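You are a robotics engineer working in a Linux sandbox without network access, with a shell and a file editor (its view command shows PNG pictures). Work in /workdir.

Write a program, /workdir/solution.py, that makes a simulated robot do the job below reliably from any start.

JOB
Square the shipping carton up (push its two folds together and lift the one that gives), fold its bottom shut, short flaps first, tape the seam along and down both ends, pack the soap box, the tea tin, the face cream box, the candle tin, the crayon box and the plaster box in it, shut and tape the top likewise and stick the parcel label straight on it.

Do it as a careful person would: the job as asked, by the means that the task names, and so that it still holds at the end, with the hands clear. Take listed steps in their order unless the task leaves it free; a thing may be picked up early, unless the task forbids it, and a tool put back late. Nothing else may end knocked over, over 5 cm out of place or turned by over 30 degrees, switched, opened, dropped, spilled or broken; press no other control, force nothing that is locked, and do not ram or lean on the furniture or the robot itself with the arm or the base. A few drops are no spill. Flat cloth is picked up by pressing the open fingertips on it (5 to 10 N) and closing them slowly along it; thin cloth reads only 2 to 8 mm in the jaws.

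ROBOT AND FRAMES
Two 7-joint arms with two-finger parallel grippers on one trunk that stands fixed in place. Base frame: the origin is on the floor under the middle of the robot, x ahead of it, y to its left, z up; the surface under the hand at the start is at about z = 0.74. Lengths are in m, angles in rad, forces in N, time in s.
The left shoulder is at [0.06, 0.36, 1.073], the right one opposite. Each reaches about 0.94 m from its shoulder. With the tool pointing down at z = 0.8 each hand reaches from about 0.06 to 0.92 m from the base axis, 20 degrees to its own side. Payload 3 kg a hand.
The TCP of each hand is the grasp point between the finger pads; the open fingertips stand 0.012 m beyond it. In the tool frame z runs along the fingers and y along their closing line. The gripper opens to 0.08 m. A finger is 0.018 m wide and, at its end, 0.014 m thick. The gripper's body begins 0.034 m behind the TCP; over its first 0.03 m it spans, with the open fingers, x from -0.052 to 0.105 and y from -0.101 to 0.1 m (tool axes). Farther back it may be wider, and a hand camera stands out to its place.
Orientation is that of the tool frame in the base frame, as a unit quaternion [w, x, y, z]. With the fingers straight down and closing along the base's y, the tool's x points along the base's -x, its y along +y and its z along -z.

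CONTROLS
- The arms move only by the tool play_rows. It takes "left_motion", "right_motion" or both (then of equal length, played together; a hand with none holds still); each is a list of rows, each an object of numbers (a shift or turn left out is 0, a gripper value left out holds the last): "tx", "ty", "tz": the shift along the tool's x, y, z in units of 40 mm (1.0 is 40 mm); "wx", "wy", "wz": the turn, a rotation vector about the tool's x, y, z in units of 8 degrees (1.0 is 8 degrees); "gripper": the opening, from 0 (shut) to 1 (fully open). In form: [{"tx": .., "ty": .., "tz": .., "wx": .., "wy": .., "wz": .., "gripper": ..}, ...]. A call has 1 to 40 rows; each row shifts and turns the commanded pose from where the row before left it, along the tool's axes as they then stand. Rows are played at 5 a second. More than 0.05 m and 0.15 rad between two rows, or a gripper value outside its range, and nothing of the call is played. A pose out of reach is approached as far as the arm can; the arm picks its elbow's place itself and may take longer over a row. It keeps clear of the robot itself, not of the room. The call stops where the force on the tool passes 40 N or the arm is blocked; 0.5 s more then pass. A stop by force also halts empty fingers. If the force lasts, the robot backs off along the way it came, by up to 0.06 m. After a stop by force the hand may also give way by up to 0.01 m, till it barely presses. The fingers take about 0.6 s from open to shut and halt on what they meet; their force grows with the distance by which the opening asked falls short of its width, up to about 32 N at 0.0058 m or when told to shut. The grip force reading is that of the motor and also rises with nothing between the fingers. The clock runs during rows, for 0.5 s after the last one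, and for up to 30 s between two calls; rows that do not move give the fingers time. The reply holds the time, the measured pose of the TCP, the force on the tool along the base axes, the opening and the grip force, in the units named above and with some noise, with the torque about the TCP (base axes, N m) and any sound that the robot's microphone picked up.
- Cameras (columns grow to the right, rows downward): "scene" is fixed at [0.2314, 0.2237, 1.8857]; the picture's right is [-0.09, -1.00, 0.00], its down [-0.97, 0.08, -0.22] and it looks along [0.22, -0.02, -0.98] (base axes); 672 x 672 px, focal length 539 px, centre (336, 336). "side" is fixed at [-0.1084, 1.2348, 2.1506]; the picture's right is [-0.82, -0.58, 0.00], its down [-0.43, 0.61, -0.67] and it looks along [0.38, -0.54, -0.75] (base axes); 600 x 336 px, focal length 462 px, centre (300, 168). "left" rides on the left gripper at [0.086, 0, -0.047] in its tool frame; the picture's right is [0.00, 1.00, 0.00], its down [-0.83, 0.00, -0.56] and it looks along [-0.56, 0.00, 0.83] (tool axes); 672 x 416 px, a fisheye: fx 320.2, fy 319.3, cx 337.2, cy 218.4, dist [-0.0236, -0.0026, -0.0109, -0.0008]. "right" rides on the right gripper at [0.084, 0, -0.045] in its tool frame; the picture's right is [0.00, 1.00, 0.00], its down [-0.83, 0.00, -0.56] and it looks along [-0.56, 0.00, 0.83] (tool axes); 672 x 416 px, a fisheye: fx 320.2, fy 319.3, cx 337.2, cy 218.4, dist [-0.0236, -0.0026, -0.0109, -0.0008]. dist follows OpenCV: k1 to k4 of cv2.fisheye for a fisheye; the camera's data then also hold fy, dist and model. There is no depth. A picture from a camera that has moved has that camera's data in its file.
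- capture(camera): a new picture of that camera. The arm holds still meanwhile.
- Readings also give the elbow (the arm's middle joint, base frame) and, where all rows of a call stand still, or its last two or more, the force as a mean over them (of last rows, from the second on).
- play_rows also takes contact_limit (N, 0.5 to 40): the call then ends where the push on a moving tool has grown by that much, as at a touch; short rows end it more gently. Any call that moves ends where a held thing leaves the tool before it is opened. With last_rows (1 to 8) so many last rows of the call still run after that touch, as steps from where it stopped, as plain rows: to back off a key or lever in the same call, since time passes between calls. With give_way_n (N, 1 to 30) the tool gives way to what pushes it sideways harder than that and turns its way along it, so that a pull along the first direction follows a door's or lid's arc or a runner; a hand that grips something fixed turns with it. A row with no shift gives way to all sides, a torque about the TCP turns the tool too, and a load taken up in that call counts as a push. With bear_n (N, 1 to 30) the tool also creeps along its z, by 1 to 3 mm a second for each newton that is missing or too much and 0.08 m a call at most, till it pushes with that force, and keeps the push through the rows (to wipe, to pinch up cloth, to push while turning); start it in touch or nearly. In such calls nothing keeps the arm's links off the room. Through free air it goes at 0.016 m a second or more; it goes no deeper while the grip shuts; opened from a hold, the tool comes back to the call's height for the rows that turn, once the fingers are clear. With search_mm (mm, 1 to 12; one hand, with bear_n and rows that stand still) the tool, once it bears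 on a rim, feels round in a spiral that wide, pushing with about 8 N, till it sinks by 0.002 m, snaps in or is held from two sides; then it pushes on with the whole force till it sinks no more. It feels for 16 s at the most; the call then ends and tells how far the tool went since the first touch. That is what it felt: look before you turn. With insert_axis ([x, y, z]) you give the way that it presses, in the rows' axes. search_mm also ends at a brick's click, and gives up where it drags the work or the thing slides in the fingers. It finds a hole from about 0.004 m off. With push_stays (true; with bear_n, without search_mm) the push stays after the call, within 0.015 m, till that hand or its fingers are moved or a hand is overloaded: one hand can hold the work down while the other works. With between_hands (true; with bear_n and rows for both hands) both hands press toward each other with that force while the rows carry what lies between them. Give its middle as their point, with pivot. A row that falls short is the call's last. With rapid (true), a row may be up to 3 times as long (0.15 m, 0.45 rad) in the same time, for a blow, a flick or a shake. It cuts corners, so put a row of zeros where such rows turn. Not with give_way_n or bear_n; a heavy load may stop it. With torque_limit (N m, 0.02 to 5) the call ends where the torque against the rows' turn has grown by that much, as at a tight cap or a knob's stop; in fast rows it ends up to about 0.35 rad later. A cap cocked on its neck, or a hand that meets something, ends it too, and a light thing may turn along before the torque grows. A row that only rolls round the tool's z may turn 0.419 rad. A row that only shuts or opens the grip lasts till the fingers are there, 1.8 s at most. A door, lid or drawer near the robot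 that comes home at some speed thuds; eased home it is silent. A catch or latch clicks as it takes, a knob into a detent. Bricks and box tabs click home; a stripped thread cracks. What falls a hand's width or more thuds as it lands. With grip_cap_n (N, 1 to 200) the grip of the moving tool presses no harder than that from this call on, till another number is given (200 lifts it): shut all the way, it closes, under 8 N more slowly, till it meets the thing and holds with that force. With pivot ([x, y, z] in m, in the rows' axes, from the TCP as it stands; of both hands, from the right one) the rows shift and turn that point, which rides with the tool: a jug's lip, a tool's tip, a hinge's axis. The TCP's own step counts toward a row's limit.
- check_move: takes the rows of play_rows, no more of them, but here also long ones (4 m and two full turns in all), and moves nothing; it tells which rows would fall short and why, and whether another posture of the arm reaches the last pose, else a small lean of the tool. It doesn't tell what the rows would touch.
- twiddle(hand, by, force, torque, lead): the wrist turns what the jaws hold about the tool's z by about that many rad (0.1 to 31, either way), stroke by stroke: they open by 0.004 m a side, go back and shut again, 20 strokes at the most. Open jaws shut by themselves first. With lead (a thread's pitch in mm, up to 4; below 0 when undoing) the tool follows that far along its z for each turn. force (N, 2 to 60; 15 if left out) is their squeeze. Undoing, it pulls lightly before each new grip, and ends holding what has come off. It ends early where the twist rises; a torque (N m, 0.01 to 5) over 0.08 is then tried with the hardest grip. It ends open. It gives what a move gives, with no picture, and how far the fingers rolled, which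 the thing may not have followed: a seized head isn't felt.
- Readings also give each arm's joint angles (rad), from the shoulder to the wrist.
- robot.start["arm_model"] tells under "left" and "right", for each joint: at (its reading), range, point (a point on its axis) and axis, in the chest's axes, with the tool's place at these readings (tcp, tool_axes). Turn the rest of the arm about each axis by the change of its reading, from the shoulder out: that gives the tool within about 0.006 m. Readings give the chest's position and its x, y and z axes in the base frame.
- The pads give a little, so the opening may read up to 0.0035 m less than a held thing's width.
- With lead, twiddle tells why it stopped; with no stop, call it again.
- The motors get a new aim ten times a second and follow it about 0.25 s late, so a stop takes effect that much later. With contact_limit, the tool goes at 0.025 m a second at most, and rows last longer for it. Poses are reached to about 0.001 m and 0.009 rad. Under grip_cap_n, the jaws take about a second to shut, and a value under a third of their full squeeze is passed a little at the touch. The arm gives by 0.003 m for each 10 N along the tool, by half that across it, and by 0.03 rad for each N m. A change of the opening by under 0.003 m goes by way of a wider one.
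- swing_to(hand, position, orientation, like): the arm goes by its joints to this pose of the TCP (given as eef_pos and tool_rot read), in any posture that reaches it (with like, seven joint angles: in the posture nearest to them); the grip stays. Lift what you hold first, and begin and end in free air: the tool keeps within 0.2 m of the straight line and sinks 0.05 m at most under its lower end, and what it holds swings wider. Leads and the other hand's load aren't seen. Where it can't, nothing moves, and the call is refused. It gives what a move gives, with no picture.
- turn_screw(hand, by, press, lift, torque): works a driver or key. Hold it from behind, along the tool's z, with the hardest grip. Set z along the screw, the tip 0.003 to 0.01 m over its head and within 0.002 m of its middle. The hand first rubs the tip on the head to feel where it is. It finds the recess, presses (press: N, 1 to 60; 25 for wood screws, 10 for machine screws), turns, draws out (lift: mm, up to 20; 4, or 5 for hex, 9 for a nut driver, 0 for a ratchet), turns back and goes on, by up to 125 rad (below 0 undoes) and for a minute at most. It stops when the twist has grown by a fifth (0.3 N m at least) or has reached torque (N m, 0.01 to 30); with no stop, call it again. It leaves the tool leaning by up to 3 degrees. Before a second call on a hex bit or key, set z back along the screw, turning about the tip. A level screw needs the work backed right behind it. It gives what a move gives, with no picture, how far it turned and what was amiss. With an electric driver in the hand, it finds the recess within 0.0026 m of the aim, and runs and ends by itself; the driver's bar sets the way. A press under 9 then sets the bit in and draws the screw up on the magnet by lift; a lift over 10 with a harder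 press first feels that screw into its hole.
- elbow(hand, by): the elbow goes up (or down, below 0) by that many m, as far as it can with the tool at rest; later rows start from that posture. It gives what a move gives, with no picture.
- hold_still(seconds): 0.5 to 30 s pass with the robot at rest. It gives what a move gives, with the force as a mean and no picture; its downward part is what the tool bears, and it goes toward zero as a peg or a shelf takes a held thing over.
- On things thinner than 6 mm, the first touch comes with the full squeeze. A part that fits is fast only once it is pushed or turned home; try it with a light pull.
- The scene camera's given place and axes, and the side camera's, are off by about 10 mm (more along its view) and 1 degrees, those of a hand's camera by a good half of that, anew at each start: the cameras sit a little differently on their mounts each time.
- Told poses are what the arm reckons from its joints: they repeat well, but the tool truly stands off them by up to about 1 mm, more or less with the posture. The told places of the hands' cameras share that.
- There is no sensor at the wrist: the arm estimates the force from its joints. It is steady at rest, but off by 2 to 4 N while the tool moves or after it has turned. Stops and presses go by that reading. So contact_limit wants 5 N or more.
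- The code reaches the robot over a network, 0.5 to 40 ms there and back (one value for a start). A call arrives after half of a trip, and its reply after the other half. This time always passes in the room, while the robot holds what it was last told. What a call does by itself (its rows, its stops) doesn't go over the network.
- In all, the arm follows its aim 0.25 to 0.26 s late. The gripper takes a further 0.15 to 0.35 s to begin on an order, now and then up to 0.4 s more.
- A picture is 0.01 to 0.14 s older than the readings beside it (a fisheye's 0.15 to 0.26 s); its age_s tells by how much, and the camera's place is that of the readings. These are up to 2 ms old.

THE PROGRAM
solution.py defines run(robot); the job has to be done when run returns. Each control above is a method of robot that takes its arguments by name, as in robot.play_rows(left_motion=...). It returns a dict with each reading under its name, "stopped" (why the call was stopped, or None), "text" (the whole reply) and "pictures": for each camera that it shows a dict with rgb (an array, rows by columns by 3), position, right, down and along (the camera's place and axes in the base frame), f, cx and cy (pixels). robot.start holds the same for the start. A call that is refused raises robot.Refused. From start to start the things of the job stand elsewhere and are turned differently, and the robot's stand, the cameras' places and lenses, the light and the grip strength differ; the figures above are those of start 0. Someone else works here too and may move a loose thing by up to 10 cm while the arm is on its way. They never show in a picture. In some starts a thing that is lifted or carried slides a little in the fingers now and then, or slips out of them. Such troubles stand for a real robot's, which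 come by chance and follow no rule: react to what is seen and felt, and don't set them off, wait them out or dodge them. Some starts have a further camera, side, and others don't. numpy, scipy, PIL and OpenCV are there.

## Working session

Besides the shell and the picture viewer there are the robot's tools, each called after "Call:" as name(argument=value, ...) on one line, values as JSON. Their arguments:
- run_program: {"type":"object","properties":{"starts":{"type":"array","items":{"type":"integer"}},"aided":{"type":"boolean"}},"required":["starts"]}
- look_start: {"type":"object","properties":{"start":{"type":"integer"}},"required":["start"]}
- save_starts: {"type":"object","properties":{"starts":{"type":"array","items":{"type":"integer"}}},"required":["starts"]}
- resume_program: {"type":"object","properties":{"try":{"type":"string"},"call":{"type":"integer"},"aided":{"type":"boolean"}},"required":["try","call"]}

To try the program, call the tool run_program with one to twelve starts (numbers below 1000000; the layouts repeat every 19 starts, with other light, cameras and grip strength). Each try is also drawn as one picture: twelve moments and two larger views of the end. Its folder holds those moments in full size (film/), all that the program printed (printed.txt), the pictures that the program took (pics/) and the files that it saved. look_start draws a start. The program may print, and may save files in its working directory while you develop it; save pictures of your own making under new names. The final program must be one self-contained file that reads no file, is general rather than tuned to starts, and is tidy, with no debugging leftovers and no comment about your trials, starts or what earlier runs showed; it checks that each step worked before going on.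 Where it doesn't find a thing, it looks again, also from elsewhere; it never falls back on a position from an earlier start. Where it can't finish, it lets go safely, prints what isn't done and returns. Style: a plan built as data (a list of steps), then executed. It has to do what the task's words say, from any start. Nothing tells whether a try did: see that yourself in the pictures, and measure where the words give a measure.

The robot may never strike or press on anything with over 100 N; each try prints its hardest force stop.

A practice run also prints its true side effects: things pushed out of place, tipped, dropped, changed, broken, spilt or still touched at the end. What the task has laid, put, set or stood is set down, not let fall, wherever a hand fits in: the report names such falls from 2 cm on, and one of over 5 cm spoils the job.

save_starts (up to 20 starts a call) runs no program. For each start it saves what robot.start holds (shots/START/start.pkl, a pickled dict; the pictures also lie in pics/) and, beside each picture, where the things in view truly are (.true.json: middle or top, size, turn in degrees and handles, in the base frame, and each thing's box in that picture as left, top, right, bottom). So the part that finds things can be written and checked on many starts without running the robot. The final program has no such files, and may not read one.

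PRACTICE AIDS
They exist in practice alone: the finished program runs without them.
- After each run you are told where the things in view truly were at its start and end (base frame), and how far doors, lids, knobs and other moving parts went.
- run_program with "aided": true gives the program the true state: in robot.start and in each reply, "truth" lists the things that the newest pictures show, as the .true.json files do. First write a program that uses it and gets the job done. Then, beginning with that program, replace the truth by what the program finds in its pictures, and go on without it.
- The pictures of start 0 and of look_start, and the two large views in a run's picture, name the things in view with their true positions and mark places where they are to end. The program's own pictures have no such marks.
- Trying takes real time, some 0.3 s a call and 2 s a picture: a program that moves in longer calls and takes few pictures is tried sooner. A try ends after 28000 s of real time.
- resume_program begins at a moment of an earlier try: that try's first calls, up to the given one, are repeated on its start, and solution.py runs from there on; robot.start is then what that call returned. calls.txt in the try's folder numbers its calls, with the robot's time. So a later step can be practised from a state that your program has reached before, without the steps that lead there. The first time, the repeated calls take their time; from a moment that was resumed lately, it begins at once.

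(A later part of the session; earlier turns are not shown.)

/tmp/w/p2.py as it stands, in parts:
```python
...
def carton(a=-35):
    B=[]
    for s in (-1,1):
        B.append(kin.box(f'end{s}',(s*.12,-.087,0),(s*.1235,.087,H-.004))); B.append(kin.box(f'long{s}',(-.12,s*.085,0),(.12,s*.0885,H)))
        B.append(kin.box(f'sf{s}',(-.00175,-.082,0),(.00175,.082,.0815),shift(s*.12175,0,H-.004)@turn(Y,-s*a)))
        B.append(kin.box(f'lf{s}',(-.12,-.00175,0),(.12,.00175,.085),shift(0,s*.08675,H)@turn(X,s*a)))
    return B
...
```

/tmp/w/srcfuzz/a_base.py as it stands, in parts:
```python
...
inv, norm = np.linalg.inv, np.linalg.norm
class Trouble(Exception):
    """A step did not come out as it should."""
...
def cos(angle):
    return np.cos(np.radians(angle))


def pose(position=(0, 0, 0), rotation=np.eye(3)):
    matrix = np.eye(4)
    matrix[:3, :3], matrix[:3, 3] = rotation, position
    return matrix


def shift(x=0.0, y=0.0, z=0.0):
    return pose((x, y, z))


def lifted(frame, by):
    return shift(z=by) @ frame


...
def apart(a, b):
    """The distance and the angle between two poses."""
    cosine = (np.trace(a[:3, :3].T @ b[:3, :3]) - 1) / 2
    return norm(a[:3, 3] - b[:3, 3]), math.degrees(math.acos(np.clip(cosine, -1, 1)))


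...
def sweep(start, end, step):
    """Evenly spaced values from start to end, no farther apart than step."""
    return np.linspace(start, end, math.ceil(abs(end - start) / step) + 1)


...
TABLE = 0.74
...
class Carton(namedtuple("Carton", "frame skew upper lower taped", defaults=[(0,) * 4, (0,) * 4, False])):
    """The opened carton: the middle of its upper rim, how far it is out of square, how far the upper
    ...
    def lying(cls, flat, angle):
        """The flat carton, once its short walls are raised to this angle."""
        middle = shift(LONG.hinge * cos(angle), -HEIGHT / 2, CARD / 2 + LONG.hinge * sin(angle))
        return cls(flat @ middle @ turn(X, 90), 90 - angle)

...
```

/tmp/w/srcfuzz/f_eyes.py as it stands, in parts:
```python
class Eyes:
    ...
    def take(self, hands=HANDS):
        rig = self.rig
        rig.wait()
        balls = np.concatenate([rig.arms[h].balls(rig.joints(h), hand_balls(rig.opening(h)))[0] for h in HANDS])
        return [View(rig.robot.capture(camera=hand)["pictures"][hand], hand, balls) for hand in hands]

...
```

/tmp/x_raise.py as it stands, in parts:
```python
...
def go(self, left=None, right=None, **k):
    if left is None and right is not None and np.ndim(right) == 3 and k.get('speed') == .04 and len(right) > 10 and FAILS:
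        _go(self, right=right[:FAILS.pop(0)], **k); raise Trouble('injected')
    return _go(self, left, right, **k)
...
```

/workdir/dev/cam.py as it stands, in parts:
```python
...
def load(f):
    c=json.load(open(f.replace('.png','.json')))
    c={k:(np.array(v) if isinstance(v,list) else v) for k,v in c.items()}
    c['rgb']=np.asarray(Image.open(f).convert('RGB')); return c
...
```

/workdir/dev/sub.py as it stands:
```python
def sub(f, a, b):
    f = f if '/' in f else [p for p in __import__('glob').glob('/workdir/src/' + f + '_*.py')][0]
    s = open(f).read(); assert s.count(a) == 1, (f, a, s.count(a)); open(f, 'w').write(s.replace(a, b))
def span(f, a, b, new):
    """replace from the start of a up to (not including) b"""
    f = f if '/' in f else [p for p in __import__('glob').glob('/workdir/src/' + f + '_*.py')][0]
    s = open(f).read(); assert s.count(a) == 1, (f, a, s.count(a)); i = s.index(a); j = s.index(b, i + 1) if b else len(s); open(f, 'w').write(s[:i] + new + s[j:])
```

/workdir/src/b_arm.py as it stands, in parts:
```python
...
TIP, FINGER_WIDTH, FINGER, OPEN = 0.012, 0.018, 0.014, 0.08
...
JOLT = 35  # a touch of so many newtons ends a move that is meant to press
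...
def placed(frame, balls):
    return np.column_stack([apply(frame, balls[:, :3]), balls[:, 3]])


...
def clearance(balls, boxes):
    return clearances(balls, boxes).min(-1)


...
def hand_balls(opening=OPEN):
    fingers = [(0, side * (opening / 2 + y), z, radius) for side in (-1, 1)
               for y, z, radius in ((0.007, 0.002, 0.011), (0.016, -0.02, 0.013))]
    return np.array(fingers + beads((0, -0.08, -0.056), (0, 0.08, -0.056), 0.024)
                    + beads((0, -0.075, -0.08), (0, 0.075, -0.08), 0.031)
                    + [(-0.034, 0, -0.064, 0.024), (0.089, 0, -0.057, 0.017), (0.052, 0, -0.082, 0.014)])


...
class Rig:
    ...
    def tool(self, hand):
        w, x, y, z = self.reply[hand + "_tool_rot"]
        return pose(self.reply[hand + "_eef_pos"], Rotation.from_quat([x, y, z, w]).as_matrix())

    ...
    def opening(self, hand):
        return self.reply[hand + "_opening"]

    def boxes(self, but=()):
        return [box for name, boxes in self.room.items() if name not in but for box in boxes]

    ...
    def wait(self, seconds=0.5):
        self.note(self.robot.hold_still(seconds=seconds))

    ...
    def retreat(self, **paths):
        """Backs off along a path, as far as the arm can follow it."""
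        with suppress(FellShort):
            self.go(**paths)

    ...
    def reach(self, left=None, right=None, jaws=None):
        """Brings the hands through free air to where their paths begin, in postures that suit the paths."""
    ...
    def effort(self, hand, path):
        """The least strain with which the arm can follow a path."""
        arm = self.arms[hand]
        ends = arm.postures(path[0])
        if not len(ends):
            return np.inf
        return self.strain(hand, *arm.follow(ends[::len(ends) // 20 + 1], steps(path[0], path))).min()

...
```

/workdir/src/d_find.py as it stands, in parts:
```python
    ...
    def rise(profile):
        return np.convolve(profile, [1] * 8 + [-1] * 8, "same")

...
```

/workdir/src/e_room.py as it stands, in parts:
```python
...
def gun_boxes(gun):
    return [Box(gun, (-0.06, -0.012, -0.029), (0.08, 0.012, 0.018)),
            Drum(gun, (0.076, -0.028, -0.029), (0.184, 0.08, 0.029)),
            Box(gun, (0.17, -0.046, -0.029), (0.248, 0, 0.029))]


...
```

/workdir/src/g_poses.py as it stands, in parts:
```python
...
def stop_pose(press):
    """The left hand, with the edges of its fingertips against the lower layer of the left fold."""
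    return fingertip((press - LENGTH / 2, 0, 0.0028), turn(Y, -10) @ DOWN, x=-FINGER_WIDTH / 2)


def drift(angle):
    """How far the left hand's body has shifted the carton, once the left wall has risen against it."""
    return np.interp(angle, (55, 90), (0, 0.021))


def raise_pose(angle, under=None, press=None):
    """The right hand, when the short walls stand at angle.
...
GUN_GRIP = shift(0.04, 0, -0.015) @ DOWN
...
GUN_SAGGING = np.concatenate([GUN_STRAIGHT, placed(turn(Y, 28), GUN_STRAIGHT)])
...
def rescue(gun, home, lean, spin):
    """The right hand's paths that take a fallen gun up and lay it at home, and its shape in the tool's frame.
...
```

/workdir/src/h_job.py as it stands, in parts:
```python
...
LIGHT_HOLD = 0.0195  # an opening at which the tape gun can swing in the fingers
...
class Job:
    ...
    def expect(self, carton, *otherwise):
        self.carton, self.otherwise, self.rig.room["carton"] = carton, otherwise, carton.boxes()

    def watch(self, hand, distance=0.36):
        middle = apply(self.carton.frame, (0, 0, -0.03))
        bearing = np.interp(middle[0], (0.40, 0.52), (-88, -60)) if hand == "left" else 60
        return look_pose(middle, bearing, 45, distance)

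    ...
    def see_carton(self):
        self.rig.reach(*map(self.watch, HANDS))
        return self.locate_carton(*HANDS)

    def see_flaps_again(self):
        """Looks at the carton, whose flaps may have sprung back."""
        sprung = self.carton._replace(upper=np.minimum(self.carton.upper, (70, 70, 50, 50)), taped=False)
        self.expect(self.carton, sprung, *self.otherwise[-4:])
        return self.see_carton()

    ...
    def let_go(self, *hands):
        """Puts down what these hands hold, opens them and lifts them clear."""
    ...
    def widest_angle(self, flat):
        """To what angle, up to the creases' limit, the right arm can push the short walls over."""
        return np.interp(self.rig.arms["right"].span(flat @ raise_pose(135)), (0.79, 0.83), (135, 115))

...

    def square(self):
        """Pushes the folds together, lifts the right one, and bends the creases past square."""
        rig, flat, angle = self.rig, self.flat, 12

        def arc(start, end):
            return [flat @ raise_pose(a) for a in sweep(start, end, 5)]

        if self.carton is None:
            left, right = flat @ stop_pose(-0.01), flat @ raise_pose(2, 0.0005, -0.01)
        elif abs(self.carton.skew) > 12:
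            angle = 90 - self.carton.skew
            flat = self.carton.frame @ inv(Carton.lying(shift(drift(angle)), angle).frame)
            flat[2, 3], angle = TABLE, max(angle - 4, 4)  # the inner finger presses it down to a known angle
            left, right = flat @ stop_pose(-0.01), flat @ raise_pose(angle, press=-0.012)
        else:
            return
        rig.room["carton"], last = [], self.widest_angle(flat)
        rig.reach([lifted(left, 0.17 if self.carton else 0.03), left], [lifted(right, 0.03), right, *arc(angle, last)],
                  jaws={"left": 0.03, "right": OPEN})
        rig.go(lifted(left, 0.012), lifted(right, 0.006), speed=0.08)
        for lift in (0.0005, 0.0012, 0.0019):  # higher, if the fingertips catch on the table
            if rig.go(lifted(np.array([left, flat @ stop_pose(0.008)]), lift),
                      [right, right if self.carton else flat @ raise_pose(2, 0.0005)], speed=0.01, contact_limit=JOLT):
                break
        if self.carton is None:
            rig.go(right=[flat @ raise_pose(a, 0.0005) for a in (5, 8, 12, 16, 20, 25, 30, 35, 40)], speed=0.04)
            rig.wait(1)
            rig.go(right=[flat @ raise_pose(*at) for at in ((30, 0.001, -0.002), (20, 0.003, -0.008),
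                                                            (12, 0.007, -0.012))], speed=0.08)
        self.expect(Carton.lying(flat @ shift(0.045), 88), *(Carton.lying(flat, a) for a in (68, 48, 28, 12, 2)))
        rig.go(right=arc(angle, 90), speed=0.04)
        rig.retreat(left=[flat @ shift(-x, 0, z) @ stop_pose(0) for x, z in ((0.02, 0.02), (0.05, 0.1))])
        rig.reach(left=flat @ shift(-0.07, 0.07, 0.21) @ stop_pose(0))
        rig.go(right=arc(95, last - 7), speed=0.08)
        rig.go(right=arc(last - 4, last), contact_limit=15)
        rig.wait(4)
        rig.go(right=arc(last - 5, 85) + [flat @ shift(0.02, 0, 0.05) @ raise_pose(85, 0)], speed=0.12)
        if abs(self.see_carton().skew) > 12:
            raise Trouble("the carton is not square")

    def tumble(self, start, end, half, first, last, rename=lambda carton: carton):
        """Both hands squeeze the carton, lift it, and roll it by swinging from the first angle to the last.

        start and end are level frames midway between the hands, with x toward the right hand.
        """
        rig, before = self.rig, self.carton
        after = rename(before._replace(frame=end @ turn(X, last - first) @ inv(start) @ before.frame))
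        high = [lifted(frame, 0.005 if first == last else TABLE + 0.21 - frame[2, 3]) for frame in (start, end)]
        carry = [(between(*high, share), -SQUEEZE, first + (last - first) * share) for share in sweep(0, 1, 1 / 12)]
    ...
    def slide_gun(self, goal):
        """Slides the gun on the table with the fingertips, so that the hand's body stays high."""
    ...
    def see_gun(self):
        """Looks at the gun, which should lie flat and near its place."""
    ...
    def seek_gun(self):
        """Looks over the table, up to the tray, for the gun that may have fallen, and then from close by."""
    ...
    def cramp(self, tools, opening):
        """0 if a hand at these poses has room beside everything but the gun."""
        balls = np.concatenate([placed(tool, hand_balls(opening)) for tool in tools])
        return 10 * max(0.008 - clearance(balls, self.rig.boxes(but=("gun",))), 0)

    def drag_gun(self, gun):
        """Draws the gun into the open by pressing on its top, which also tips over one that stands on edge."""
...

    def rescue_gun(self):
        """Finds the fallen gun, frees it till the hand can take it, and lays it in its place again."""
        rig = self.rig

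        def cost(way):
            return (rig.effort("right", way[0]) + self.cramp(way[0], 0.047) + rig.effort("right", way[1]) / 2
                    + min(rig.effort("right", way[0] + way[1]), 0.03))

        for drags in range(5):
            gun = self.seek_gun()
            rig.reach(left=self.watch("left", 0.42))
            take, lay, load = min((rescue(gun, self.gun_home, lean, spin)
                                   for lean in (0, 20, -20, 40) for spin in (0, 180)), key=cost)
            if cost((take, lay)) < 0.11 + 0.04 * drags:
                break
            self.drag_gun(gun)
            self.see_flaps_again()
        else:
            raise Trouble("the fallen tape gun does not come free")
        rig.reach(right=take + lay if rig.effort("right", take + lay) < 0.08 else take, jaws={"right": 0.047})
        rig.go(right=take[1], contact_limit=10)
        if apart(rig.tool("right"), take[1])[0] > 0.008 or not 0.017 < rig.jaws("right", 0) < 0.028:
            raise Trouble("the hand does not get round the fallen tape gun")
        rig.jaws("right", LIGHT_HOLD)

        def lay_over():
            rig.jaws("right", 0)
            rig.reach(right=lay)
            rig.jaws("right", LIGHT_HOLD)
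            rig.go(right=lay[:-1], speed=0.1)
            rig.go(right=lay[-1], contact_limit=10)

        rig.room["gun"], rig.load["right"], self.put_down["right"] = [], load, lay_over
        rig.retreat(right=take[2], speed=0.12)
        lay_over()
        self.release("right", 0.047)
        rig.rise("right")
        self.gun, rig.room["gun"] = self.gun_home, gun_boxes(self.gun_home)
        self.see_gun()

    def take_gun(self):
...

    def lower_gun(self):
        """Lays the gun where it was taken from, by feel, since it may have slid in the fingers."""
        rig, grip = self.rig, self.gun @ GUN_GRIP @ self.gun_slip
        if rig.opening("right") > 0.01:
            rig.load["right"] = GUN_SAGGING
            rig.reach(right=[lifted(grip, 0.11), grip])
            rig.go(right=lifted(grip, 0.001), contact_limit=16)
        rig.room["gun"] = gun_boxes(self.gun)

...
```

```bash
cd /workdir && sed -n 700,1040p src/h_job.py; dev/lg 072_start71 8 10 | tail -n +115 | head -30 | cut -c1-150
```

```text
        roll(TAPE_LEAVE, speed=0.15)
        with suppress(Trouble):
            rig.go(left=frame @ shift(0, 0.06, 0.08) @ brace_pose())
        self.expect(self.carton._replace(taped=True))

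    def return_gun(self):
        rig = self.rig
        if self.gun_lost:
            self.flaws.append("put the tape gun back")
            return
        if "right" in self.put_down:
            self.lower_gun()
            self.release("right", 0.045)
        rig.rise("right", by=0.07)
        self.see_gun()
        if np.greater(apart(self.gun, self.gun_home), (0.02, 10)).any():
            self.slide_gun(self.gun_home)
            rig.rise("right", by=0.04)
        self.gun_home = None

    def check_tape(self, part):
        """Looks at the seam and both its ends.  A gap is given a second strip."""
        rig, frame = self.rig, self.see_flaps_again().frame
        if not self.carton.taped:
            raise Trouble("the flaps have come open")
        near, far = apply(frame, [(x, 0, -0.01) for x in (-0.1, 0.12)])
        beyond = self.vantage("left", far, yaw_of(frame) + vec(-150, -135, -120), (50, 58), (0.2, 0.24))
        rig.reach(beyond, look_pose(near, yaw_of(frame) + 45, 45, 0.26))
        gaps = untaped(self.eyes.snap(), self.carton)
        self.tries[part] += 1
        if gaps and self.tries[part] < 2:
            raise Trouble("no tape is seen on the " + " and ".join(gaps))
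        self.flaws += [f"tape the {part}'s {gap}" for gap in gaps]

    # ------------------------------------------------------------------------ packing

    def grips(self, item):
        """The ways to take an item so that it will stand level in the carton."""
        height, off = (item.size[2] - 0.008, -0.008) if item.side > 0 else (max(item.size[2] - 0.009, 0.015), 0.008)
        facing = pose(rotation=item_pose(item, 0, 0)[:3, :3])
        away = np.cross(unit((item.place[:3, 3] - self.rig.arms["left"].shoulder) * (1, 1, 0)), Z)
        for lean, angle in itertools.product((0, 6, 12), item.turns()):
            grip = item.place @ turn(Z, 90 + angle) @ shift(0, off * (item.size[0] > 0.04), height) @ facing
            yield lean, pose(grip[:3, 3], turn(away, lean)[:3, :3] @ grip[:3, :3])

    def finger_room(self, item, others):
        """For each way to take the item, how far the hand keeps from the other things."""
        hand = hand_balls(item.size[1] + 0.014)
        swept = [[placed(lifted(grip, z), hand) for z in sweep(0, 0.09, 0.02)] for _, grip in self.grips(item)]
        return clearance(np.array(swept), others).min(-1)

    def neighbours(self, item):
        """Notes where the item is; returns the solids round it."""
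        self.items[item.name] = item
        self.rig.room["items"] = [each.box() for each in self.items.values() if each is not item]
        return self.rig.boxes(but=("tray", "table"))

    def best_grip(self, item):
        """The grip on the item that suits the arm and keeps clear of its neighbours, with a pose above it."""
        (leans, grips), gaps = zip(*self.grips(item)), self.finger_room(item, self.neighbours(item))
        costs = [lean / 150 + 20 * max(0.002 - gap, 0) for lean, gap in zip(leans, gaps)]
        return self.rig.easiest("left", [[lifted(grip, 0.09), grip] for grip in grips], costs)

    def free_item(self, item):
        """Draws the item, by pressing on its top, away from things that leave the fingers no room."""
        rig, (length, width, height) = self.rig, item.size
        others, top = self.neighbours(item) + tray_rim(self.tray), apply(item.place, height * Z)
        if self.finger_room(item, others).max() > 0:
            return item
        foot = disc(0.01 * Z, width / 2) if item.shape == "tin" else oblong(-length, -width, length, width, 0.02) / 2
        foot = placed(item.place, border_balls(foot))

        def cost(by):
            gaps = clearance(np.array([placed(pose(by * share), foot) for share in sweep(0, 1, 0.1)]), others)
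            return (norm(by) + 40 * max(min(gaps[0], 0.003) - gaps.min(), 0)
                    + 20 * max(0.008 - self.finger_room(item._replace(place=pose(by) @ item.place), others).max(), 0)
                    + 20 * max(self.table[0, 3] + 0.05 - top[0] - by[0], 0))

        by = min(shifts(0.015, 0.03, 0.05), key=cost)
        tools = [fingertip(top - 0.008 * unit(by), turn(Z, yaw) @ DOWN) for yaw in range(0, 360, 30)]
        over, tool, _ = rig.easiest("left", [[lifted(tool, 0.05), tool, pose(by) @ tool] for tool in tools])
        rig.reach(left=[over, tool], jaws={"left": 0})
        rig.bear("left", tool, 6)
        rig.go(left=pose(by) @ rig.aim["left"], contact_limit=14)
        rig.rise("left")
        return self.see_item(item)

    def see_item(self, item):
        """Looks for an item from over the place where it was."""
        self.rig.reach(self.best_grip(self.items[item.name]), self.watch("right", 0.46),
                       jaws={"left": item.size[1] + 0.014})
        return find_item([item], self.eyes.snap("left"), **table_area(self.table)) or self.seek_item(item)

    def seek_item(self, item):
        """Looks all over the table for an item that may have fallen, and then from close by."""
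        rig, area = self.rig, table_area(self.table)
        views = self.eyes.corrected(self.look_round(vec(0, 0.05, 0.06)))
        found = find_item(item.restings(), views, **area)
        if found is None:
            raise Trouble(f"the {item.name} is not to be seen")
        for bearings in ((0, 20, -20, 50), (-70, -50, -90, -120)):
            rig.reach(left=self.vantage("left", found.place[:3, 3], bearings, (65, 78), (0.26, 0.32)))
            views += self.eyes.snap("left")
        return find_item(item.restings(), views[-2:], **around(found.place, 0.12)) or found

    def pick(self, item):
        """Lifts the item; returns how high over its foot it is held."""
        rig, place, (length, width, height) = self.rig, item.place, item.size
        over, grip = self.best_grip(item)

        def lower(jaws=None):
            rig.reach(left=[lifted(grip, 0.045), grip], jaws=jaws)
            rig.go(left=grip, contact_limit=8)

        lower({"left": width + 0.014})
        there = unmoved(item, self.eyes.snap("left"), rig.room["items"])
        hidden = self.tries[item.name] > 3  # if it still does not show, the fingers have to tell
        if apart(rig.tool("left"), grip)[0] > 0.004 or not (there or hidden):
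            raise Trouble(f"the {item.name} is not between the fingers")
        if abs(rig.jaws("left", 0) - width) > 0.008:
            raise Trouble(f"the {item.name} is not in the hand")
        spare = np.maximum(vec(length, 0, height) / 2 - 0.024, 0)
        rig.load["left"] = placed(inv(grip) @ lifted(place, height / 2), np.array(beads(-spare, spare, 0.03)))
        self.put_down["left"] = lambda: rig.opening("left") > 0.01 and lower()
        rig.go(left=over)
        return grip[2, 3] - place[2, 3]

    def inside(self, item, *stations):
        return [self.carton.frame @ item_pose(item, *station) for station in stations]

    def stow(self, item):
        """Takes the item and stands it in the carton, by feel; all the way by feel, once anything has fallen in."""
        rig, held = self.rig, self.pick(item)
        over = (0, max(0.19, held + 0.15))
        rig.reach(left=self.inside(item, over, (0.026, 0.04, 12), (-0.019, 0.04, -5)))
        self.locate_carton("right")
        if rig.opening("left") < 0.01:
            raise Trouble(f"the {item.name} has slipped out")
        down = self.inside(item, over, (0, held + 0.085), (0, held + 0.04), (0.026, held + 0.026, 12),
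                           (0.026, held - 0.005, 12))
        briskly = 2 if self.jumbled else 4
        rig.go(left=down[:briskly], speed=0.15)
        rig.go(left=down[briskly:], contact_limit=8)
        on_floor = rig.opening("left") > 0.01 and rig.tool("left")[2, 3] < FLOOR + held + 0.012
        self.release("left", item.size[1] + 0.012)
        self.jumbled |= not on_floor
        if on_floor and item.row:
            self.push_home(item)
        else:
            rig.rise("left", by=0.025)
        rig.go(left=self.inside(item, (0, 0.19)))

    def push_home(self, item):
        """Pushes the item on to its end of the carton, by opening the fingers behind it."""
        rig, height = self.rig, item.size[2]
        high, low = height + 0.024, min(height, max(height - 0.026, 0.03))
        rig.go(left=self.inside(item, (0.02, high, 10)), speed=0.1)
        rig.go(left=self.inside(item, (-0.019, high, -5)), speed=0.05, jaws={"left": 0})
        if rig.go(left=self.inside(item, (-0.019, low, -5), (0.008, low)), contact_limit=12):
            rig.jaws("left", OPEN)
        else:
            self.jumbled = True
        rig.go(left=self.inside(item, (0, high)), jaws={"left": 0.06})

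    def lies_inside(self, item):
        self.rig.reach(self.inside(item, (0, 0.19)), self.watch("right", 0.46))
        return share_inside(item, self.eyes.snap("left"), self.carton) > 0.2

    def pack(self, item):
        again = self.tries[item.name] > 0
        self.tries[item.name] += 1
        if again and self.lies_inside(item):
            self.jumbled = True
        else:
            item = self.free_item(self.seek_item(item)) if again else self.see_item(item)
            self.rig.reach(right=self.watch("right", 0.46))
            self.stow(item)
            if not self.lies_inside(item):
                raise Trouble(f"the {item.name} is not seen in the carton")
        del self.items[item.name]

    # ------------------------------------------------------------------------ labelling

    def label_place(self):
        return self.carton.frame @ LABEL_PLACE

    def seen_label(self, views, raised=False):
        place = self.label_place()
        return find_label(views, place[2, 3], raised, **around(place, 0.14))

    def take_label(self):
        """Peels the label off the feeder by the end that stands out."""
        rig, self.carton_home = self.rig, None
        if "right" in self.put_down:
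            return
        rig.reach(self.watch("left"), look_pose(self.label[:3, 3], -45, 64, 0.22), jaws={"right": LABEL_JAWS})
        self.label = self.locate("label", lambda views: find_label(views, **around(self.label, 0.2)),
                                 self.label, "right")
        rig.room["feeder"], self.pinch = feeder_boxes(self.label), LABEL_PINCH
        over, before, under, grip, *peeled = self.label @ LABEL_SCOOP
        rig.reach(right=[over, before, under, grip])
        rig.go(right=before)
        rig.go(right=[under, under, under, grip], speed=0.05)
        for opening in (0.005, 0):
            rig.jaws("right", opening)
        rig.load["right"] = np.array(beads((0, 0, 0.03), (0, 0, 0.09), 0.04))
        self.put_down["right"] = lambda: self.lower_label(self.label)
        rig.go(right=peeled, speed=0.06)

    def lower_label(self, place):
        """Lowers the label till all of it lies on the place but the end that is held."""
        over, low = (lifted(place @ self.pinch, z) for z in (0.13, LABEL_RAISED))
        self.rig.reach(right=[over, low])
        self.rig.go(right=low, speed=0.08)

    def offer_label(self):
        """Tries the label on the carton, to see how it lies in the fingers."""
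        rig = self.rig
        rig.reach(left=self.watch("left"))
        self.locate_carton("left")
        place = self.label_place()
        self.lower_label(place)
        for bearing, slope in ((-105, 58), (-120, 68), (-90, 50)):
            rig.reach(left=look_pose(place[:3, 3], yaw_of(place) + bearing, slope, 0.27))
            label = self.seen_label(self.eyes.snap("left"), raised=True)
            if label is not None:
                break
        else:
            self.release("right", LABEL_JAWS)
            raise Trouble("the label is not in the fingers")
        self.tries["label"] += 1
        if self.tries["label"] < 3 and np.greater(apart(label, place), (0.025, 3.5)).any():
            self.pinch = inv(label) @ place @ self.pinch
            raise Trouble("the label lies askew")

    def lay_label(self):
        """The left hand pins the label's far end on the carton before the right one lets go."""
        rig, place = self.rig, self.label_place()
        if "right" in self.put_down:
            pin = place @ fingertip((0.042, 0, 0), turn(Y, 25) @ axes(-Z, X), x=FINGER_WIDTH / 2)
            rig.reach(left=[lifted(pin, 0.06), pin], jaws={"left": 0.02})
            rig.bear("left", pin, 6)
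            self.release("right", 0.016)
        rig.retreat(right=[place @ shift(*by) @ self.pinch for by in ((-0.03, 0, 0.03), (-0.06, -0.06, 0.08))],
                    speed=0.06)

    def press_label(self):
        """Smooths the label from its middle outward, by opening the fingers on it."""
        rig = self.rig
        rig.reach(right=self.watch("right", 0.42))
        for y in (0, -0.025, 0.025):
            spot = self.label_place() @ fingertip((0, y, 0), axes(-Z, Y))
            rig.rise("left", by=0.02, jaws={"left": 0})
            rig.reach(left=[lifted(spot, 0.015), spot])
            rig.bear("left", spot, 8)
            rig.jaws("left", OPEN)
        rig.rise("left")

    def check_label(self):
        label = inv(self.see_carton().frame) @ self.locate("label", self.seen_label, self.label_place(), *HANDS)
        if abs(wrap(yaw_of(label), 180)) > 6 or abs(label[1, 3]) > (WIDTH - LABEL_WIDTH) / 2 + 2 * CARD:
            self.flaws.append("get the label straight on the top")


# ---------------------------------------------------------------------------- the plan

# After a trouble the work goes on from so many steps back; the hand named in keeps holds on meanwhile.
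Step = namedtuple("Step", "title action arguments back keeps", defaults=[(), 0, None])
TRIES = 6


def shutting(part, depth):
    return [Step(f"fold the {part}'s short flaps", Job.fold_short, (depth,)),
            Step(f"fold the {part}'s long flaps", Job.fold_long),
            Step(f"see that the {part} is shut", Job.see_seam, back=1),
            Step("take the tape gun", Job.take_gun, back=1, keeps="left"),
            Step(f"start the tape on the {part}'s far end", Job.start_tape, back=2, keeps="left"),
            Step(f"tape the {part}'s seam and near end", Job.run_tape),
            Step("put the tape gun back", Job.return_gun, keeps="right"),
            Step(f"check the {part}'s tape", Job.check_tape, (part,), back=6)]


PLAN = [
    Step("find the things", Job.survey),
    Step("make room for taping", Job.nudge_leaflet),
    Step("make room round the flat carton", Job.lay_out),
    Step("square the carton up", Job.square, back=1),
    Step("turn its bottom up", Job.upturn),
    Step("bring it into the tape gun's reach", Job.bring),
    *shutting("bottom", 128),
    Step("turn the carton upright", Job.turn_upright),
    Step("bring it into the tape gun's reach", Job.bring),
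    Step("spread the top's short flaps", Job.spread, (SHORT,)),
    Step("spread the top's long flaps", Job.spread, (LONG,)),
    *(Step(f"pack the {item.name}", Job.pack, (item,)) for item in ITEMS),
    Step("set the top's short flaps upright", Job.gather, (SHORT, 30)),
    Step("set the top's long flaps upright", Job.gather, (LONG, 0)),
    *shutting("top", 120),
    Step("take the label", Job.take_label, keeps="right"),
    Step("hold it straight over the carton", Job.offer_label, back=1, keeps="right"),
    Step("lay it on the carton", Job.lay_label, keeps="right"),
    Step("press the label down", Job.press_label),
    Step("check the label", Job.check_label),
]


def execute(job, plan, at=0):
    """Works through the plan; returns the steps that are left undone."""
    troubles, failed = Counter(), None
    while at < len(plan):
        step = plan[at]
        try:
            if failed:
                job.recover(failed.keeps)
                failed = None
            step.action(job, *step.arguments)
            at += 1
        except (Trouble, job.rig.robot.Refused) as trouble:
            print(f"Trouble in the step '{step.title}': {trouble}")
            troubles[at] += 1
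            if troubles[at] == TRIES:
                break
            if not failed:
                failed, at = step, at - step.back
    return plan[at:]


def run(robot):
    job = Job(robot)
    undone = [step.title for step in execute(job, PLAN)]
    if undone:
        for hand in HANDS:
            with suppress(Trouble, robot.Refused):
                job.let_go(hand)
    undone = job.flaws + undone
    print("Not done: " + "; ".join(undone) if undone else "The parcel is packed, taped and labelled.")
```

```bash
cd /workdir && cat > /tmp/e.py <<'E'
exec(open('/workdir/dev/sub.py').read())
span('h','    def square(self):','    def tumble(','''    def square(self):
        """Pushes the folds together, lifts the right one, and bends the creases past square."""
        rig, flat, angle, unopened = self.rig, self.flat, 12, self.carton is None

        def arc(start, end):
            return [flat @ raise_pose(a) for a in sweep(start, end, 5)]

        if unopened:
            right = flat @ raise_pose(2, 0.0005, -0.01)
        elif abs(self.carton.skew) > 12:
            angle = 90 - self.carton.skew
            flat = self.carton.frame @ inv(Carton.lying(shift(drift(angle)), angle).frame)
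            flat[2, 3], angle = TABLE, max(angle - 4, 4)  # the inner finger presses it down to a known angle
            right = flat @ raise_pose(angle, press=-0.012)
        else:
            return
        rig.room["carton"], left, last = [], flat @ stop_pose(-0.01), self.widest_angle(flat)
        rig.reach([lifted(left, 0.03 if unopened else 0.17), left], [lifted(right, 0.03), right, *arc(angle, last)],
                  jaws={"left": 0.03, "right": OPEN})
        rig.go(lifted(left, 0.012), lifted(right, 0.006), speed=0.08)
        for lift in (0.0005, 0.0012, 0.0019):  # higher, if the fingertips catch on the table
            stop = lifted(flat @ stop_pose(0.008), lift)
            if rig.go([lifted(left, lift), stop], [right, flat @ raise_pose(2, 0.0005) if unopened else right],
                      speed=0.01, contact_limit=JOLT):
                break
        self.expect(Carton.lying(flat @ shift(0.045), 88), *(Carton.lying(flat, a) for a in (68, 48, 28, 12, 2)))
        try:
            if unopened:
                rig.go(right=[flat @ raise_pose(a, 0.0005) for a in (5, 8, 12, 16, 20, 25, 30, 35, 40)], speed=0.04)
                rig.wait(1)
                rig.go(right=[flat @ raise_pose(*at) for at in ((30, 0.001, -0.002), (20, 0.003, -0.008),
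                                                                (12, 0.007, -0.012))], speed=0.08)
            rig.go([lifted(stop, np.interp(a, (35, 55), (0, 0.002))) for a in sweep(angle, 90, 5)], arc(angle, 90),
                   speed=0.06)
        finally:
            rig.retreat(left=[flat @ shift(-x, 0, z) @ stop_pose(0) for x, z in ((0.02, 0.02), (0.05, 0.1))])
        rig.reach(left=flat @ shift(-0.07, 0.07, 0.21) @ stop_pose(0))
        rig.go(right=arc(95, last - 7), speed=0.08)
        rig.go(right=arc(last - 4, last), contact_limit=15)
        rig.wait(4)
        rig.go(right=arc(last - 5, 85) + [flat @ shift(0.02, 0, 0.05) @ raise_pose(85, 0)], speed=0.12)
        if abs(self.see_carton().skew) > 12:
            raise Trouble("the carton is not square")

''')
span('h','    def rescue_gun(self):','    def lower_gun(','''    def rescue_gun(self):
        """Finds the fallen gun, frees it till the hand can take it, and lays it in its place again."""
        rig = self.rig

        def cost(way):
            return (rig.effort("right", way[0]) + self.cramp(way[0], 0.047) + rig.effort("right", way[1]) / 2
                    + min(rig.effort("right", way[0] + way[1]), 0.03))

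        for drags in range(5):
            gun = self.seek_gun()
            rig.reach(left=self.watch("left", 0.42))
            usual = [lifted(gun @ GUN_GRIP, z) for z in (0.11, 0)]
            if gun[2, 2] > cos(1) and rig.effort("right", usual) + self.grip_cramp(gun) < 0.07:
                self.lift_gun(gun)
                break
            way = min((rescue(gun, self.gun, lean, spin) for lean in (0, 20, -20, 40) for spin in (0, 180)), key=cost)
            if cost(way) < 0.11 + 0.04 * drags:
                self.dangle_gun(*way)
                break
            self.drag_gun(gun)
            self.see_flaps_again()
        else:
            raise Trouble("the fallen tape gun does not come free")
        self.let_go("right")
        self.see_gun()

    def dangle_gun(self, take, lay, load):
        """Lifts the gun by its end, so that it can be laid over on the right face."""
        rig = self.rig

        def lay_over():
            if rig.jaws("right", 0) > 0.01:
                rig.reach(right=lay)
                rig.jaws("right", LIGHT_HOLD)
                rig.go(right=lay[:-1], speed=0.1)
                rig.go(right=lay[-1], contact_limit=10)
            rig.room["gun"] = gun_boxes(self.gun)

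        rig.reach(right=take + lay if rig.effort("right", take + lay) < 0.08 else take, jaws={"right": 0.047})
        rig.go(right=take[1], contact_limit=10)
        if apart(rig.tool("right"), take[1])[0] > 0.008 or not 0.017 < rig.jaws("right", 0) < 0.028:
            raise Trouble("the hand does not get round the fallen tape gun")
        rig.jaws("right", LIGHT_HOLD)
        rig.room["gun"], rig.load["right"], self.put_down["right"] = [], load, lay_over
        rig.retreat(right=take[2], speed=0.12)

    def grip_cramp(self, gun):
        """0 if the hand has room for its usual grip on a gun that lies so."""
        gap = clearance(placed(gun @ GUN_GRIP, hand_balls(0.045)), self.rig.boxes(but=("table", "gun")))
        return 10 * max(0.008 - gap, 0)

    def take_gun(self):
        self.see_gun()
        back = min(sweep(0, 0.04, 0.01), key=lambda by: self.grip_cramp(self.gun @ shift(-by)) + by)
        if back:
            self.slide_gun(self.gun @ shift(-back))
        self.lift_gun(self.gun)

    def lift_gun(self, gun):
        rig, grip = self.rig, gun @ GUN_GRIP
        rig.reach(right=[lifted(grip, 0.05), grip], jaws={"right": 0.045})
        rig.go(right=grip, contact_limit=10)
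        if apart(rig.tool("right"), grip)[0] > 0.005:
            raise Trouble("the hand does not get round the tape gun")
        if rig.jaws("right", 0) > 0.026:
            rig.rise("right", by=0.002, jaws={"right": 0.04})
            rig.jaws("right", 0)
        if not 0.017 < rig.opening("right") < 0.026:
            raise Trouble("the tape gun is not in the hand")
        rig.room["gun"], rig.load["right"] = [], GUN_SAGGING
        self.put_down["right"], self.gun_slip = self.lower_gun, pose()
        rig.rise("right", by=0.11)

''')
E
python3 /tmp/e.py; cat dev/x_drop.py; dev/res "072_68:3:5 072_71:9:13"; dev/sum 072_start57; dev/sum 072_start59
```

```text
def drop_gun(job, share, roll):
    rig = job.rig; job.take_gun()
    a, b = rig.aim['right'], job.carton.frame @ TAPE_TRACK[0]
    p = between(a, b, share) @ turn(X, -roll)
    rig.reach(right=p); job.release('right', OPEN); rig.go(right=rig.aim['right'] @ shift(z=-.06)); rig.wait(1.5)
    job.see_gun()
DONE = set()
def once(job, k):
    if k not in DONE and not job.gun_lost:
        DONE.add(k); r = np.random.default_rng(int(job.label[0, 3] * 1e5) + k)
        drop_gun(job, r.uniform(*((.5, .75), (.75, 1))[k]), 0)
    if job.gun_lost: 1 / 0
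PLAN = PLAN[:8] + [Step('drop 0', once, (0,), 1, 'left'), Step('drop 1', once, (1,), 2, 'left')] + PLAN[8:13]
072_start68 call 32
072_start71 call 107
2749 solution.py
--- 072_start57
0: LABEL (.479,-.320,-16) err [0. 1.] 0
3: WAY right .40 0
3: #48 play2 t=91.2 R(.461,.255,.884) F(1,2,2) o80.0 | C=453,218,742,-95,0 STOP stopped in row 2 (right hand): the force on the tool changed by as much as was asked; the commanded pose now l
13: TAPE [] 0000279999999999 999999999999 9878887887761000
33: TAPE [] 0111123333444556 989999999887 9988888788898777
34: LABEL (.480,-.320,-16) err [1. 1.] 0
34: #610 play1 t=965.8 R(.442,-.308,.839) F(-0,-2,-1) o.4 | parcel@r=-2,29,36 STOP stopped in row 1 (right hand) at 40 N
35: LABEL (.384,.102,16) err [-4. -2.] 1
38: LABEL (.385,.104,16) err [1. 1.] 0
H I .00 .84 .48 1.01 .45 .69 .70 F 21q.52 3q.54 0q.38 0q.61 1q.45 1q.63 1q.64
--- 072_start59
0: LABEL (.623,-.523,2) err [-2. 1.] 0
3: #43 play2 t=77.9 R(.606,.012,.879) F(3,0,-1) o79.7 | C=603,-16,742,-93,0 STOP stopped in row 2 (right hand): the force on the tool changed by as much as was asked; the commanded pose now 
12: #131 play3 t=262.2 R(.559,-.373,.766) F(-1,0,-4) o21.8 M.3 | STOP stopped in row 3 (right hand): the force on the tool changed by as much as was asked; the commanded pose now l
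13: TAPE [] 0000244444444454 999999999999 8878787778600000
32: #484 play3 t=763.5 R(.558,-.371,.863) F(2,2,-1) o.0 | bluet=510,-516,769,45,1 STOP stopped in row 1 (right hand): the held thing left the tool; the commanded pose is now the measured one
33: TAPE [] 7787654455455555 999999999889 9888887799999888
34: LABEL (.625,-.525,2) err [ 0. -1.] 0
34: #576 play1 t=910.0 R(.585,-.528,.840) F(-1,-1,-0) o.3 | parcel@r=1,29,38 STOP stopped in row 1 (right hand) at 40 N
35: CARTON NOT SEEN; guess (.542,.013,-3) sk -0 [90 90 90 90] truth (.544,.014,-3) sk -1 [90 90 90 90]
35: LABEL (.534,-.029,-3) err [-7. -0.] 1
38: LABEL (.529,-.028,-4) err [-2. -0.] 0
H I .82 .36 .96 .44 .75 .68 F 2q.70 0q.62 0q.73 0q.68 1q.81 1q.79
```

Call:
resume_program(try="072_start68", call=32, aided=true)

```text
start 68: the program ran to its end; ended at 218 s after 87 calls; force stops 1, the hardest at 40 N; side effects: none; picture: runs/075_start68/film.png
truly, at the start (base frame, m): shipping carton middle [0.617, 0.268, 0.742], turned -90.0 degrees; soap box middle [0.74, 0.682, 0.758], turned -112.0 degrees; shipping carton inside top [0.573, 0.267, 0.828], turned -90.0 degrees; tea tin middle [0.698, 0.591, 0.765], turned -95.0 degrees; face cream box middle [0.656, 0.5, 0.765], turned -119.0 degrees; candle tin middle [0.662, 0.718, 0.761], turned -150.0 degrees; crayon box middle [0.62, 0.627, 0.754], turned -117.0 degrees; plaster box middle [0.578, 0.536, 0.757], turned -111.0 degrees; parcel label middle [0.598, -0.27, 0.815], turned -105.0 degrees; shipping carton back bottom flap middle [0.525, 0.097, 0.752], turned to 0.0 degrees (shut 90.0, open 0.0); picking tray middle [0.659, 0.609, 0.747], turned -115.0 degrees; shipping carton left bottom flap middle [0.527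, 0.302, 0.749], turned to 0.0 degrees (shut 90.0, open 0.0); blue tape gun middle [0.578, -0.095, 0.769], turned -2.0 degrees; shipping carton back wall middle [0.618, 0.098, 0.752], turned to 178.0 degrees (shut 90.0, open 0.0); shipping carton front bottom flap middle [0.523, 0.267, 0.742], turned to 0.0 degrees (shut 90.0, open 0.0); shipping carton left wall middle [0.617, 0.303, 0.749], turned to 2.0 degrees (shut 90.0, open 0.0)
truly, at the end (base frame, m): shipping carton middle [0.489, 0.181, 0.876], turned -178.0 degrees; soap box middle [0.739, 0.673, 0.758], turned -111.0 degrees; shipping carton inside top [0.492, 0.094, 0.921], turned -178.0 degrees; tea tin middle [0.698, 0.582, 0.765], turned -94.0 degrees; face cream box middle [0.657, 0.494, 0.765], turned -117.0 degrees; candle tin middle [0.661, 0.709, 0.761], turned -149.0 degrees; crayon box middle [0.62, 0.618, 0.754], turned -116.0 degrees; plaster box middle [0.58, 0.534, 0.757], turned -113.0 degrees; parcel label middle [0.598, -0.27, 0.815], turned -105.0 degrees; shipping carton front bottom flap middle [0.489, 0.18, 0.97], turned to 1.0 degrees (shut 90.0, open 0.0); shipping carton back bottom flap middle [0.487, 0.007, 0.97], turned to -0.7 degrees (shut 90.0, open 0.0); shipping carton right bottom flap middle [0.367, 0.091, 0.966], turned to 0.4 degrees (shut 90.0, open 0.0); shipping carton back wall middle [0.487, 0.007, 0.876], turned to 92.5 degrees (shut 90.0, open 0.0); shipping carton left bottom flap middle [0.61, 0.098, 0.966], turned to 0.0 degrees (shut 90.0, open 0.0); shipping carton right wall middle [0.366, 0.09, 0.876], turned to 87.5 degrees (shut 90.0, open 0.0); shipping carton left wall middle [0.61, 0.098, 0.876], turned to 87.5 degrees (shut 90.0, open 0.0)
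truly, parts that move: shipping carton back bottom flap turns from 90 (shut) to 0 (open) degrees: 0 at the start, -1.1 to 0 on the way, -0.7 at the end; shipping carton left bottom flap turns from 90 (shut) to 0 (open) degrees: 0 at the start, 0 to 0 on the way, 0 at the end; shipping carton back wall turns from 90 (shut) to 0 (open) degrees: 178 at the start, 45 to 178 on the way, 92.5 at the end; shipping carton front bottom flap turns from 90 (shut) to 0 (open) degrees: 0 at the start, 0 to 1.1 on the way, 1 at the end; shipping carton left wall turns from 90 (shut) to 0 (open) degrees: 2 at the start, 2 to 125.7 on the way, 87.5 at the end; shipping carton left top flap turns from 90 (shut) to 0 (open) degrees: 0 at the start, -0.3 to 3.2 on the way, 1.2 at the end; shipping carton front top flap turns from 90 (shut) to 0 (open) degrees: 0 at the start, 0 to 0.6 on the way, 0.6 at the end; shipping carton back top flap turns from 90 (shut) to 0 (open) degrees: 0 at the start, -0.2 to 0 on the way, -0.2 at the end
trouble 3 #43 square:1834>go:487 stopped in row 21 (right hand): the force on the tool passed its limit
trouble 3 #64 square:1844 the carton is not square
flaws [] left 0
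```

Call:
resume_program(try="072_start71", call=107, aided=true)

```text
start 71: the program ran to its end; ended at 709 s after 278 calls; force stops 0; side effects: none; picture: runs/076_start71/film.png
truly, at the start (base frame, m): shipping carton middle [0.533, 0.26, 0.742], turned -90.0 degrees; soap box middle [0.626, 0.625, 0.758], turned -125.0 degrees; shipping carton inside top [0.488, 0.26, 0.828], turned -90.0 degrees; tea tin middle [0.565, 0.546, 0.765], turned -108.0 degrees; face cream box middle [0.504, 0.467, 0.765], turned -132.0 degrees; candle tin middle [0.558, 0.677, 0.761], turned -163.0 degrees; crayon box middle [0.497, 0.598, 0.754], turned -130.0 degrees; plaster box middle [0.436, 0.519, 0.757], turned -124.0 degrees; parcel label middle [0.582, -0.28, 0.815], turned -90.0 degrees; blue tape gun middle [0.548, -0.125, 0.769], turned 0.0 degrees; shipping carton back wall middle [0.533, 0.09, 0.752], turned to 178.0 degrees (shut 90.0, open 0.0); shipping carton back top flap middle [0.627, 0.09, 0.752], turned to 0.0 degrees (shut 90.0, open 0.0); shipping carton back bottom flap middle [0.439, 0.09, 0.752], turned to 0.0 degrees (shut 90.0, open 0.0); shipping carton left bottom flap middle [0.443, 0.295, 0.749], turned to 0.0 degrees (shut 90.0, open 0.0); picking tray middle [0.531, 0.572, 0.747], turned -128.0 degrees; shipping carton front bottom flap middle [0.439, 0.26, 0.742], turned to 0.0 degrees (shut 90.0, open 0.0)
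truly, at the end (base frame, m): shipping carton middle [0.461, 0.192, 0.876], turned -174.0 degrees; soap box middle [0.626, 0.625, 0.758], turned -125.0 degrees; shipping carton inside top [0.47, 0.106, 0.921], turned -174.0 degrees; tea tin middle [0.565, 0.546, 0.765], turned -108.0 degrees; face cream box middle [0.504, 0.467, 0.765], turned -132.0 degrees; candle tin middle [0.558, 0.677, 0.761], turned -163.0 degrees; crayon box middle [0.497, 0.598, 0.754], turned -130.0 degrees; plaster box middle [0.436, 0.519, 0.757], turned -124.0 degrees; parcel label middle [0.582, -0.28, 0.815], turned -90.0 degrees; shipping carton left bottom flap middle [0.548, 0.114, 0.923], turned to 90.0 degrees (shut 90.0, open 0.0); shipping carton left wall middle [0.591, 0.119, 0.876], turned to 89.8 degrees (shut 90.0, open 0.0); shipping carton front bottom flap middle [0.465, 0.149, 0.927], turned to 90.3 degrees (shut 90.0, open 0.0); shipping carton right bottom flap middle [0.392, 0.097, 0.923], turned to 90.0 degrees (shut 90.0, open 0.0); shipping carton back bottom flap middle [0.475, 0.062, 0.927], turned to 90.2 degrees (shut 90.0, open 0.0); shipping carton right wall middle [0.349, 0.092, 0.876], turned to 89.8 degrees (shut 90.0, open 0.0); shipping carton back wall middle [0.48, 0.019, 0.876], turned to 90.2 degrees (shut 90.0, open 0.0)
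truly, parts that move: shipping carton back wall turns from 90 (shut) to 0 (open) degrees: 178 at the start, 45 to 178 on the way, 90.2 at the end; shipping carton back top flap turns from 90 (shut) to 0 (open) degrees: 0 at the start, -0.8 to 3.3 on the way, 0.9 at the end; shipping carton back bottom flap turns from 90 (shut) to 0 (open) degrees: 0 at the start, -1.4 to 90.3 on the way, 90.2 at the end; shipping carton left bottom flap turns from 90 (shut) to 0 (open) degrees: 0 at the start, 0 to 122.1 on the way, 90 at the end; shipping carton front bottom flap turns from 90 (shut) to 0 (open) degrees: 0 at the start, -1.6 to 90.3 on the way, 90.3 at the end; shipping carton left wall turns from 90 (shut) to 0 (open) degrees: 2 at the start, 2 to 135 on the way, 89.8 at the end; shipping carton left top flap turns from 90 (shut) to 0 (open) degrees: 0 at the start, 0 to 0 on the way, -0 at the end; shipping carton front top flap turns from 90 (shut) to 0 (open) degrees: 0 at the start, -1 to 3.4 on the way, 1.2 at the end
trouble 10 #117 start_tape:2196>reach:519 stopped (right hand): the held thing left the tool; the commanded pose
trouble 9 #126 take_gun:2151>see_gun:2046 the tape gun does not lie in its place
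trouble 8 #306 see_seam:2021 a long flap is still open
trouble 10 #334 start_tape:2196>reach:519 stopped in row 1 (right hand): the held thing left the tool; the comma
flaws [] left 0
```

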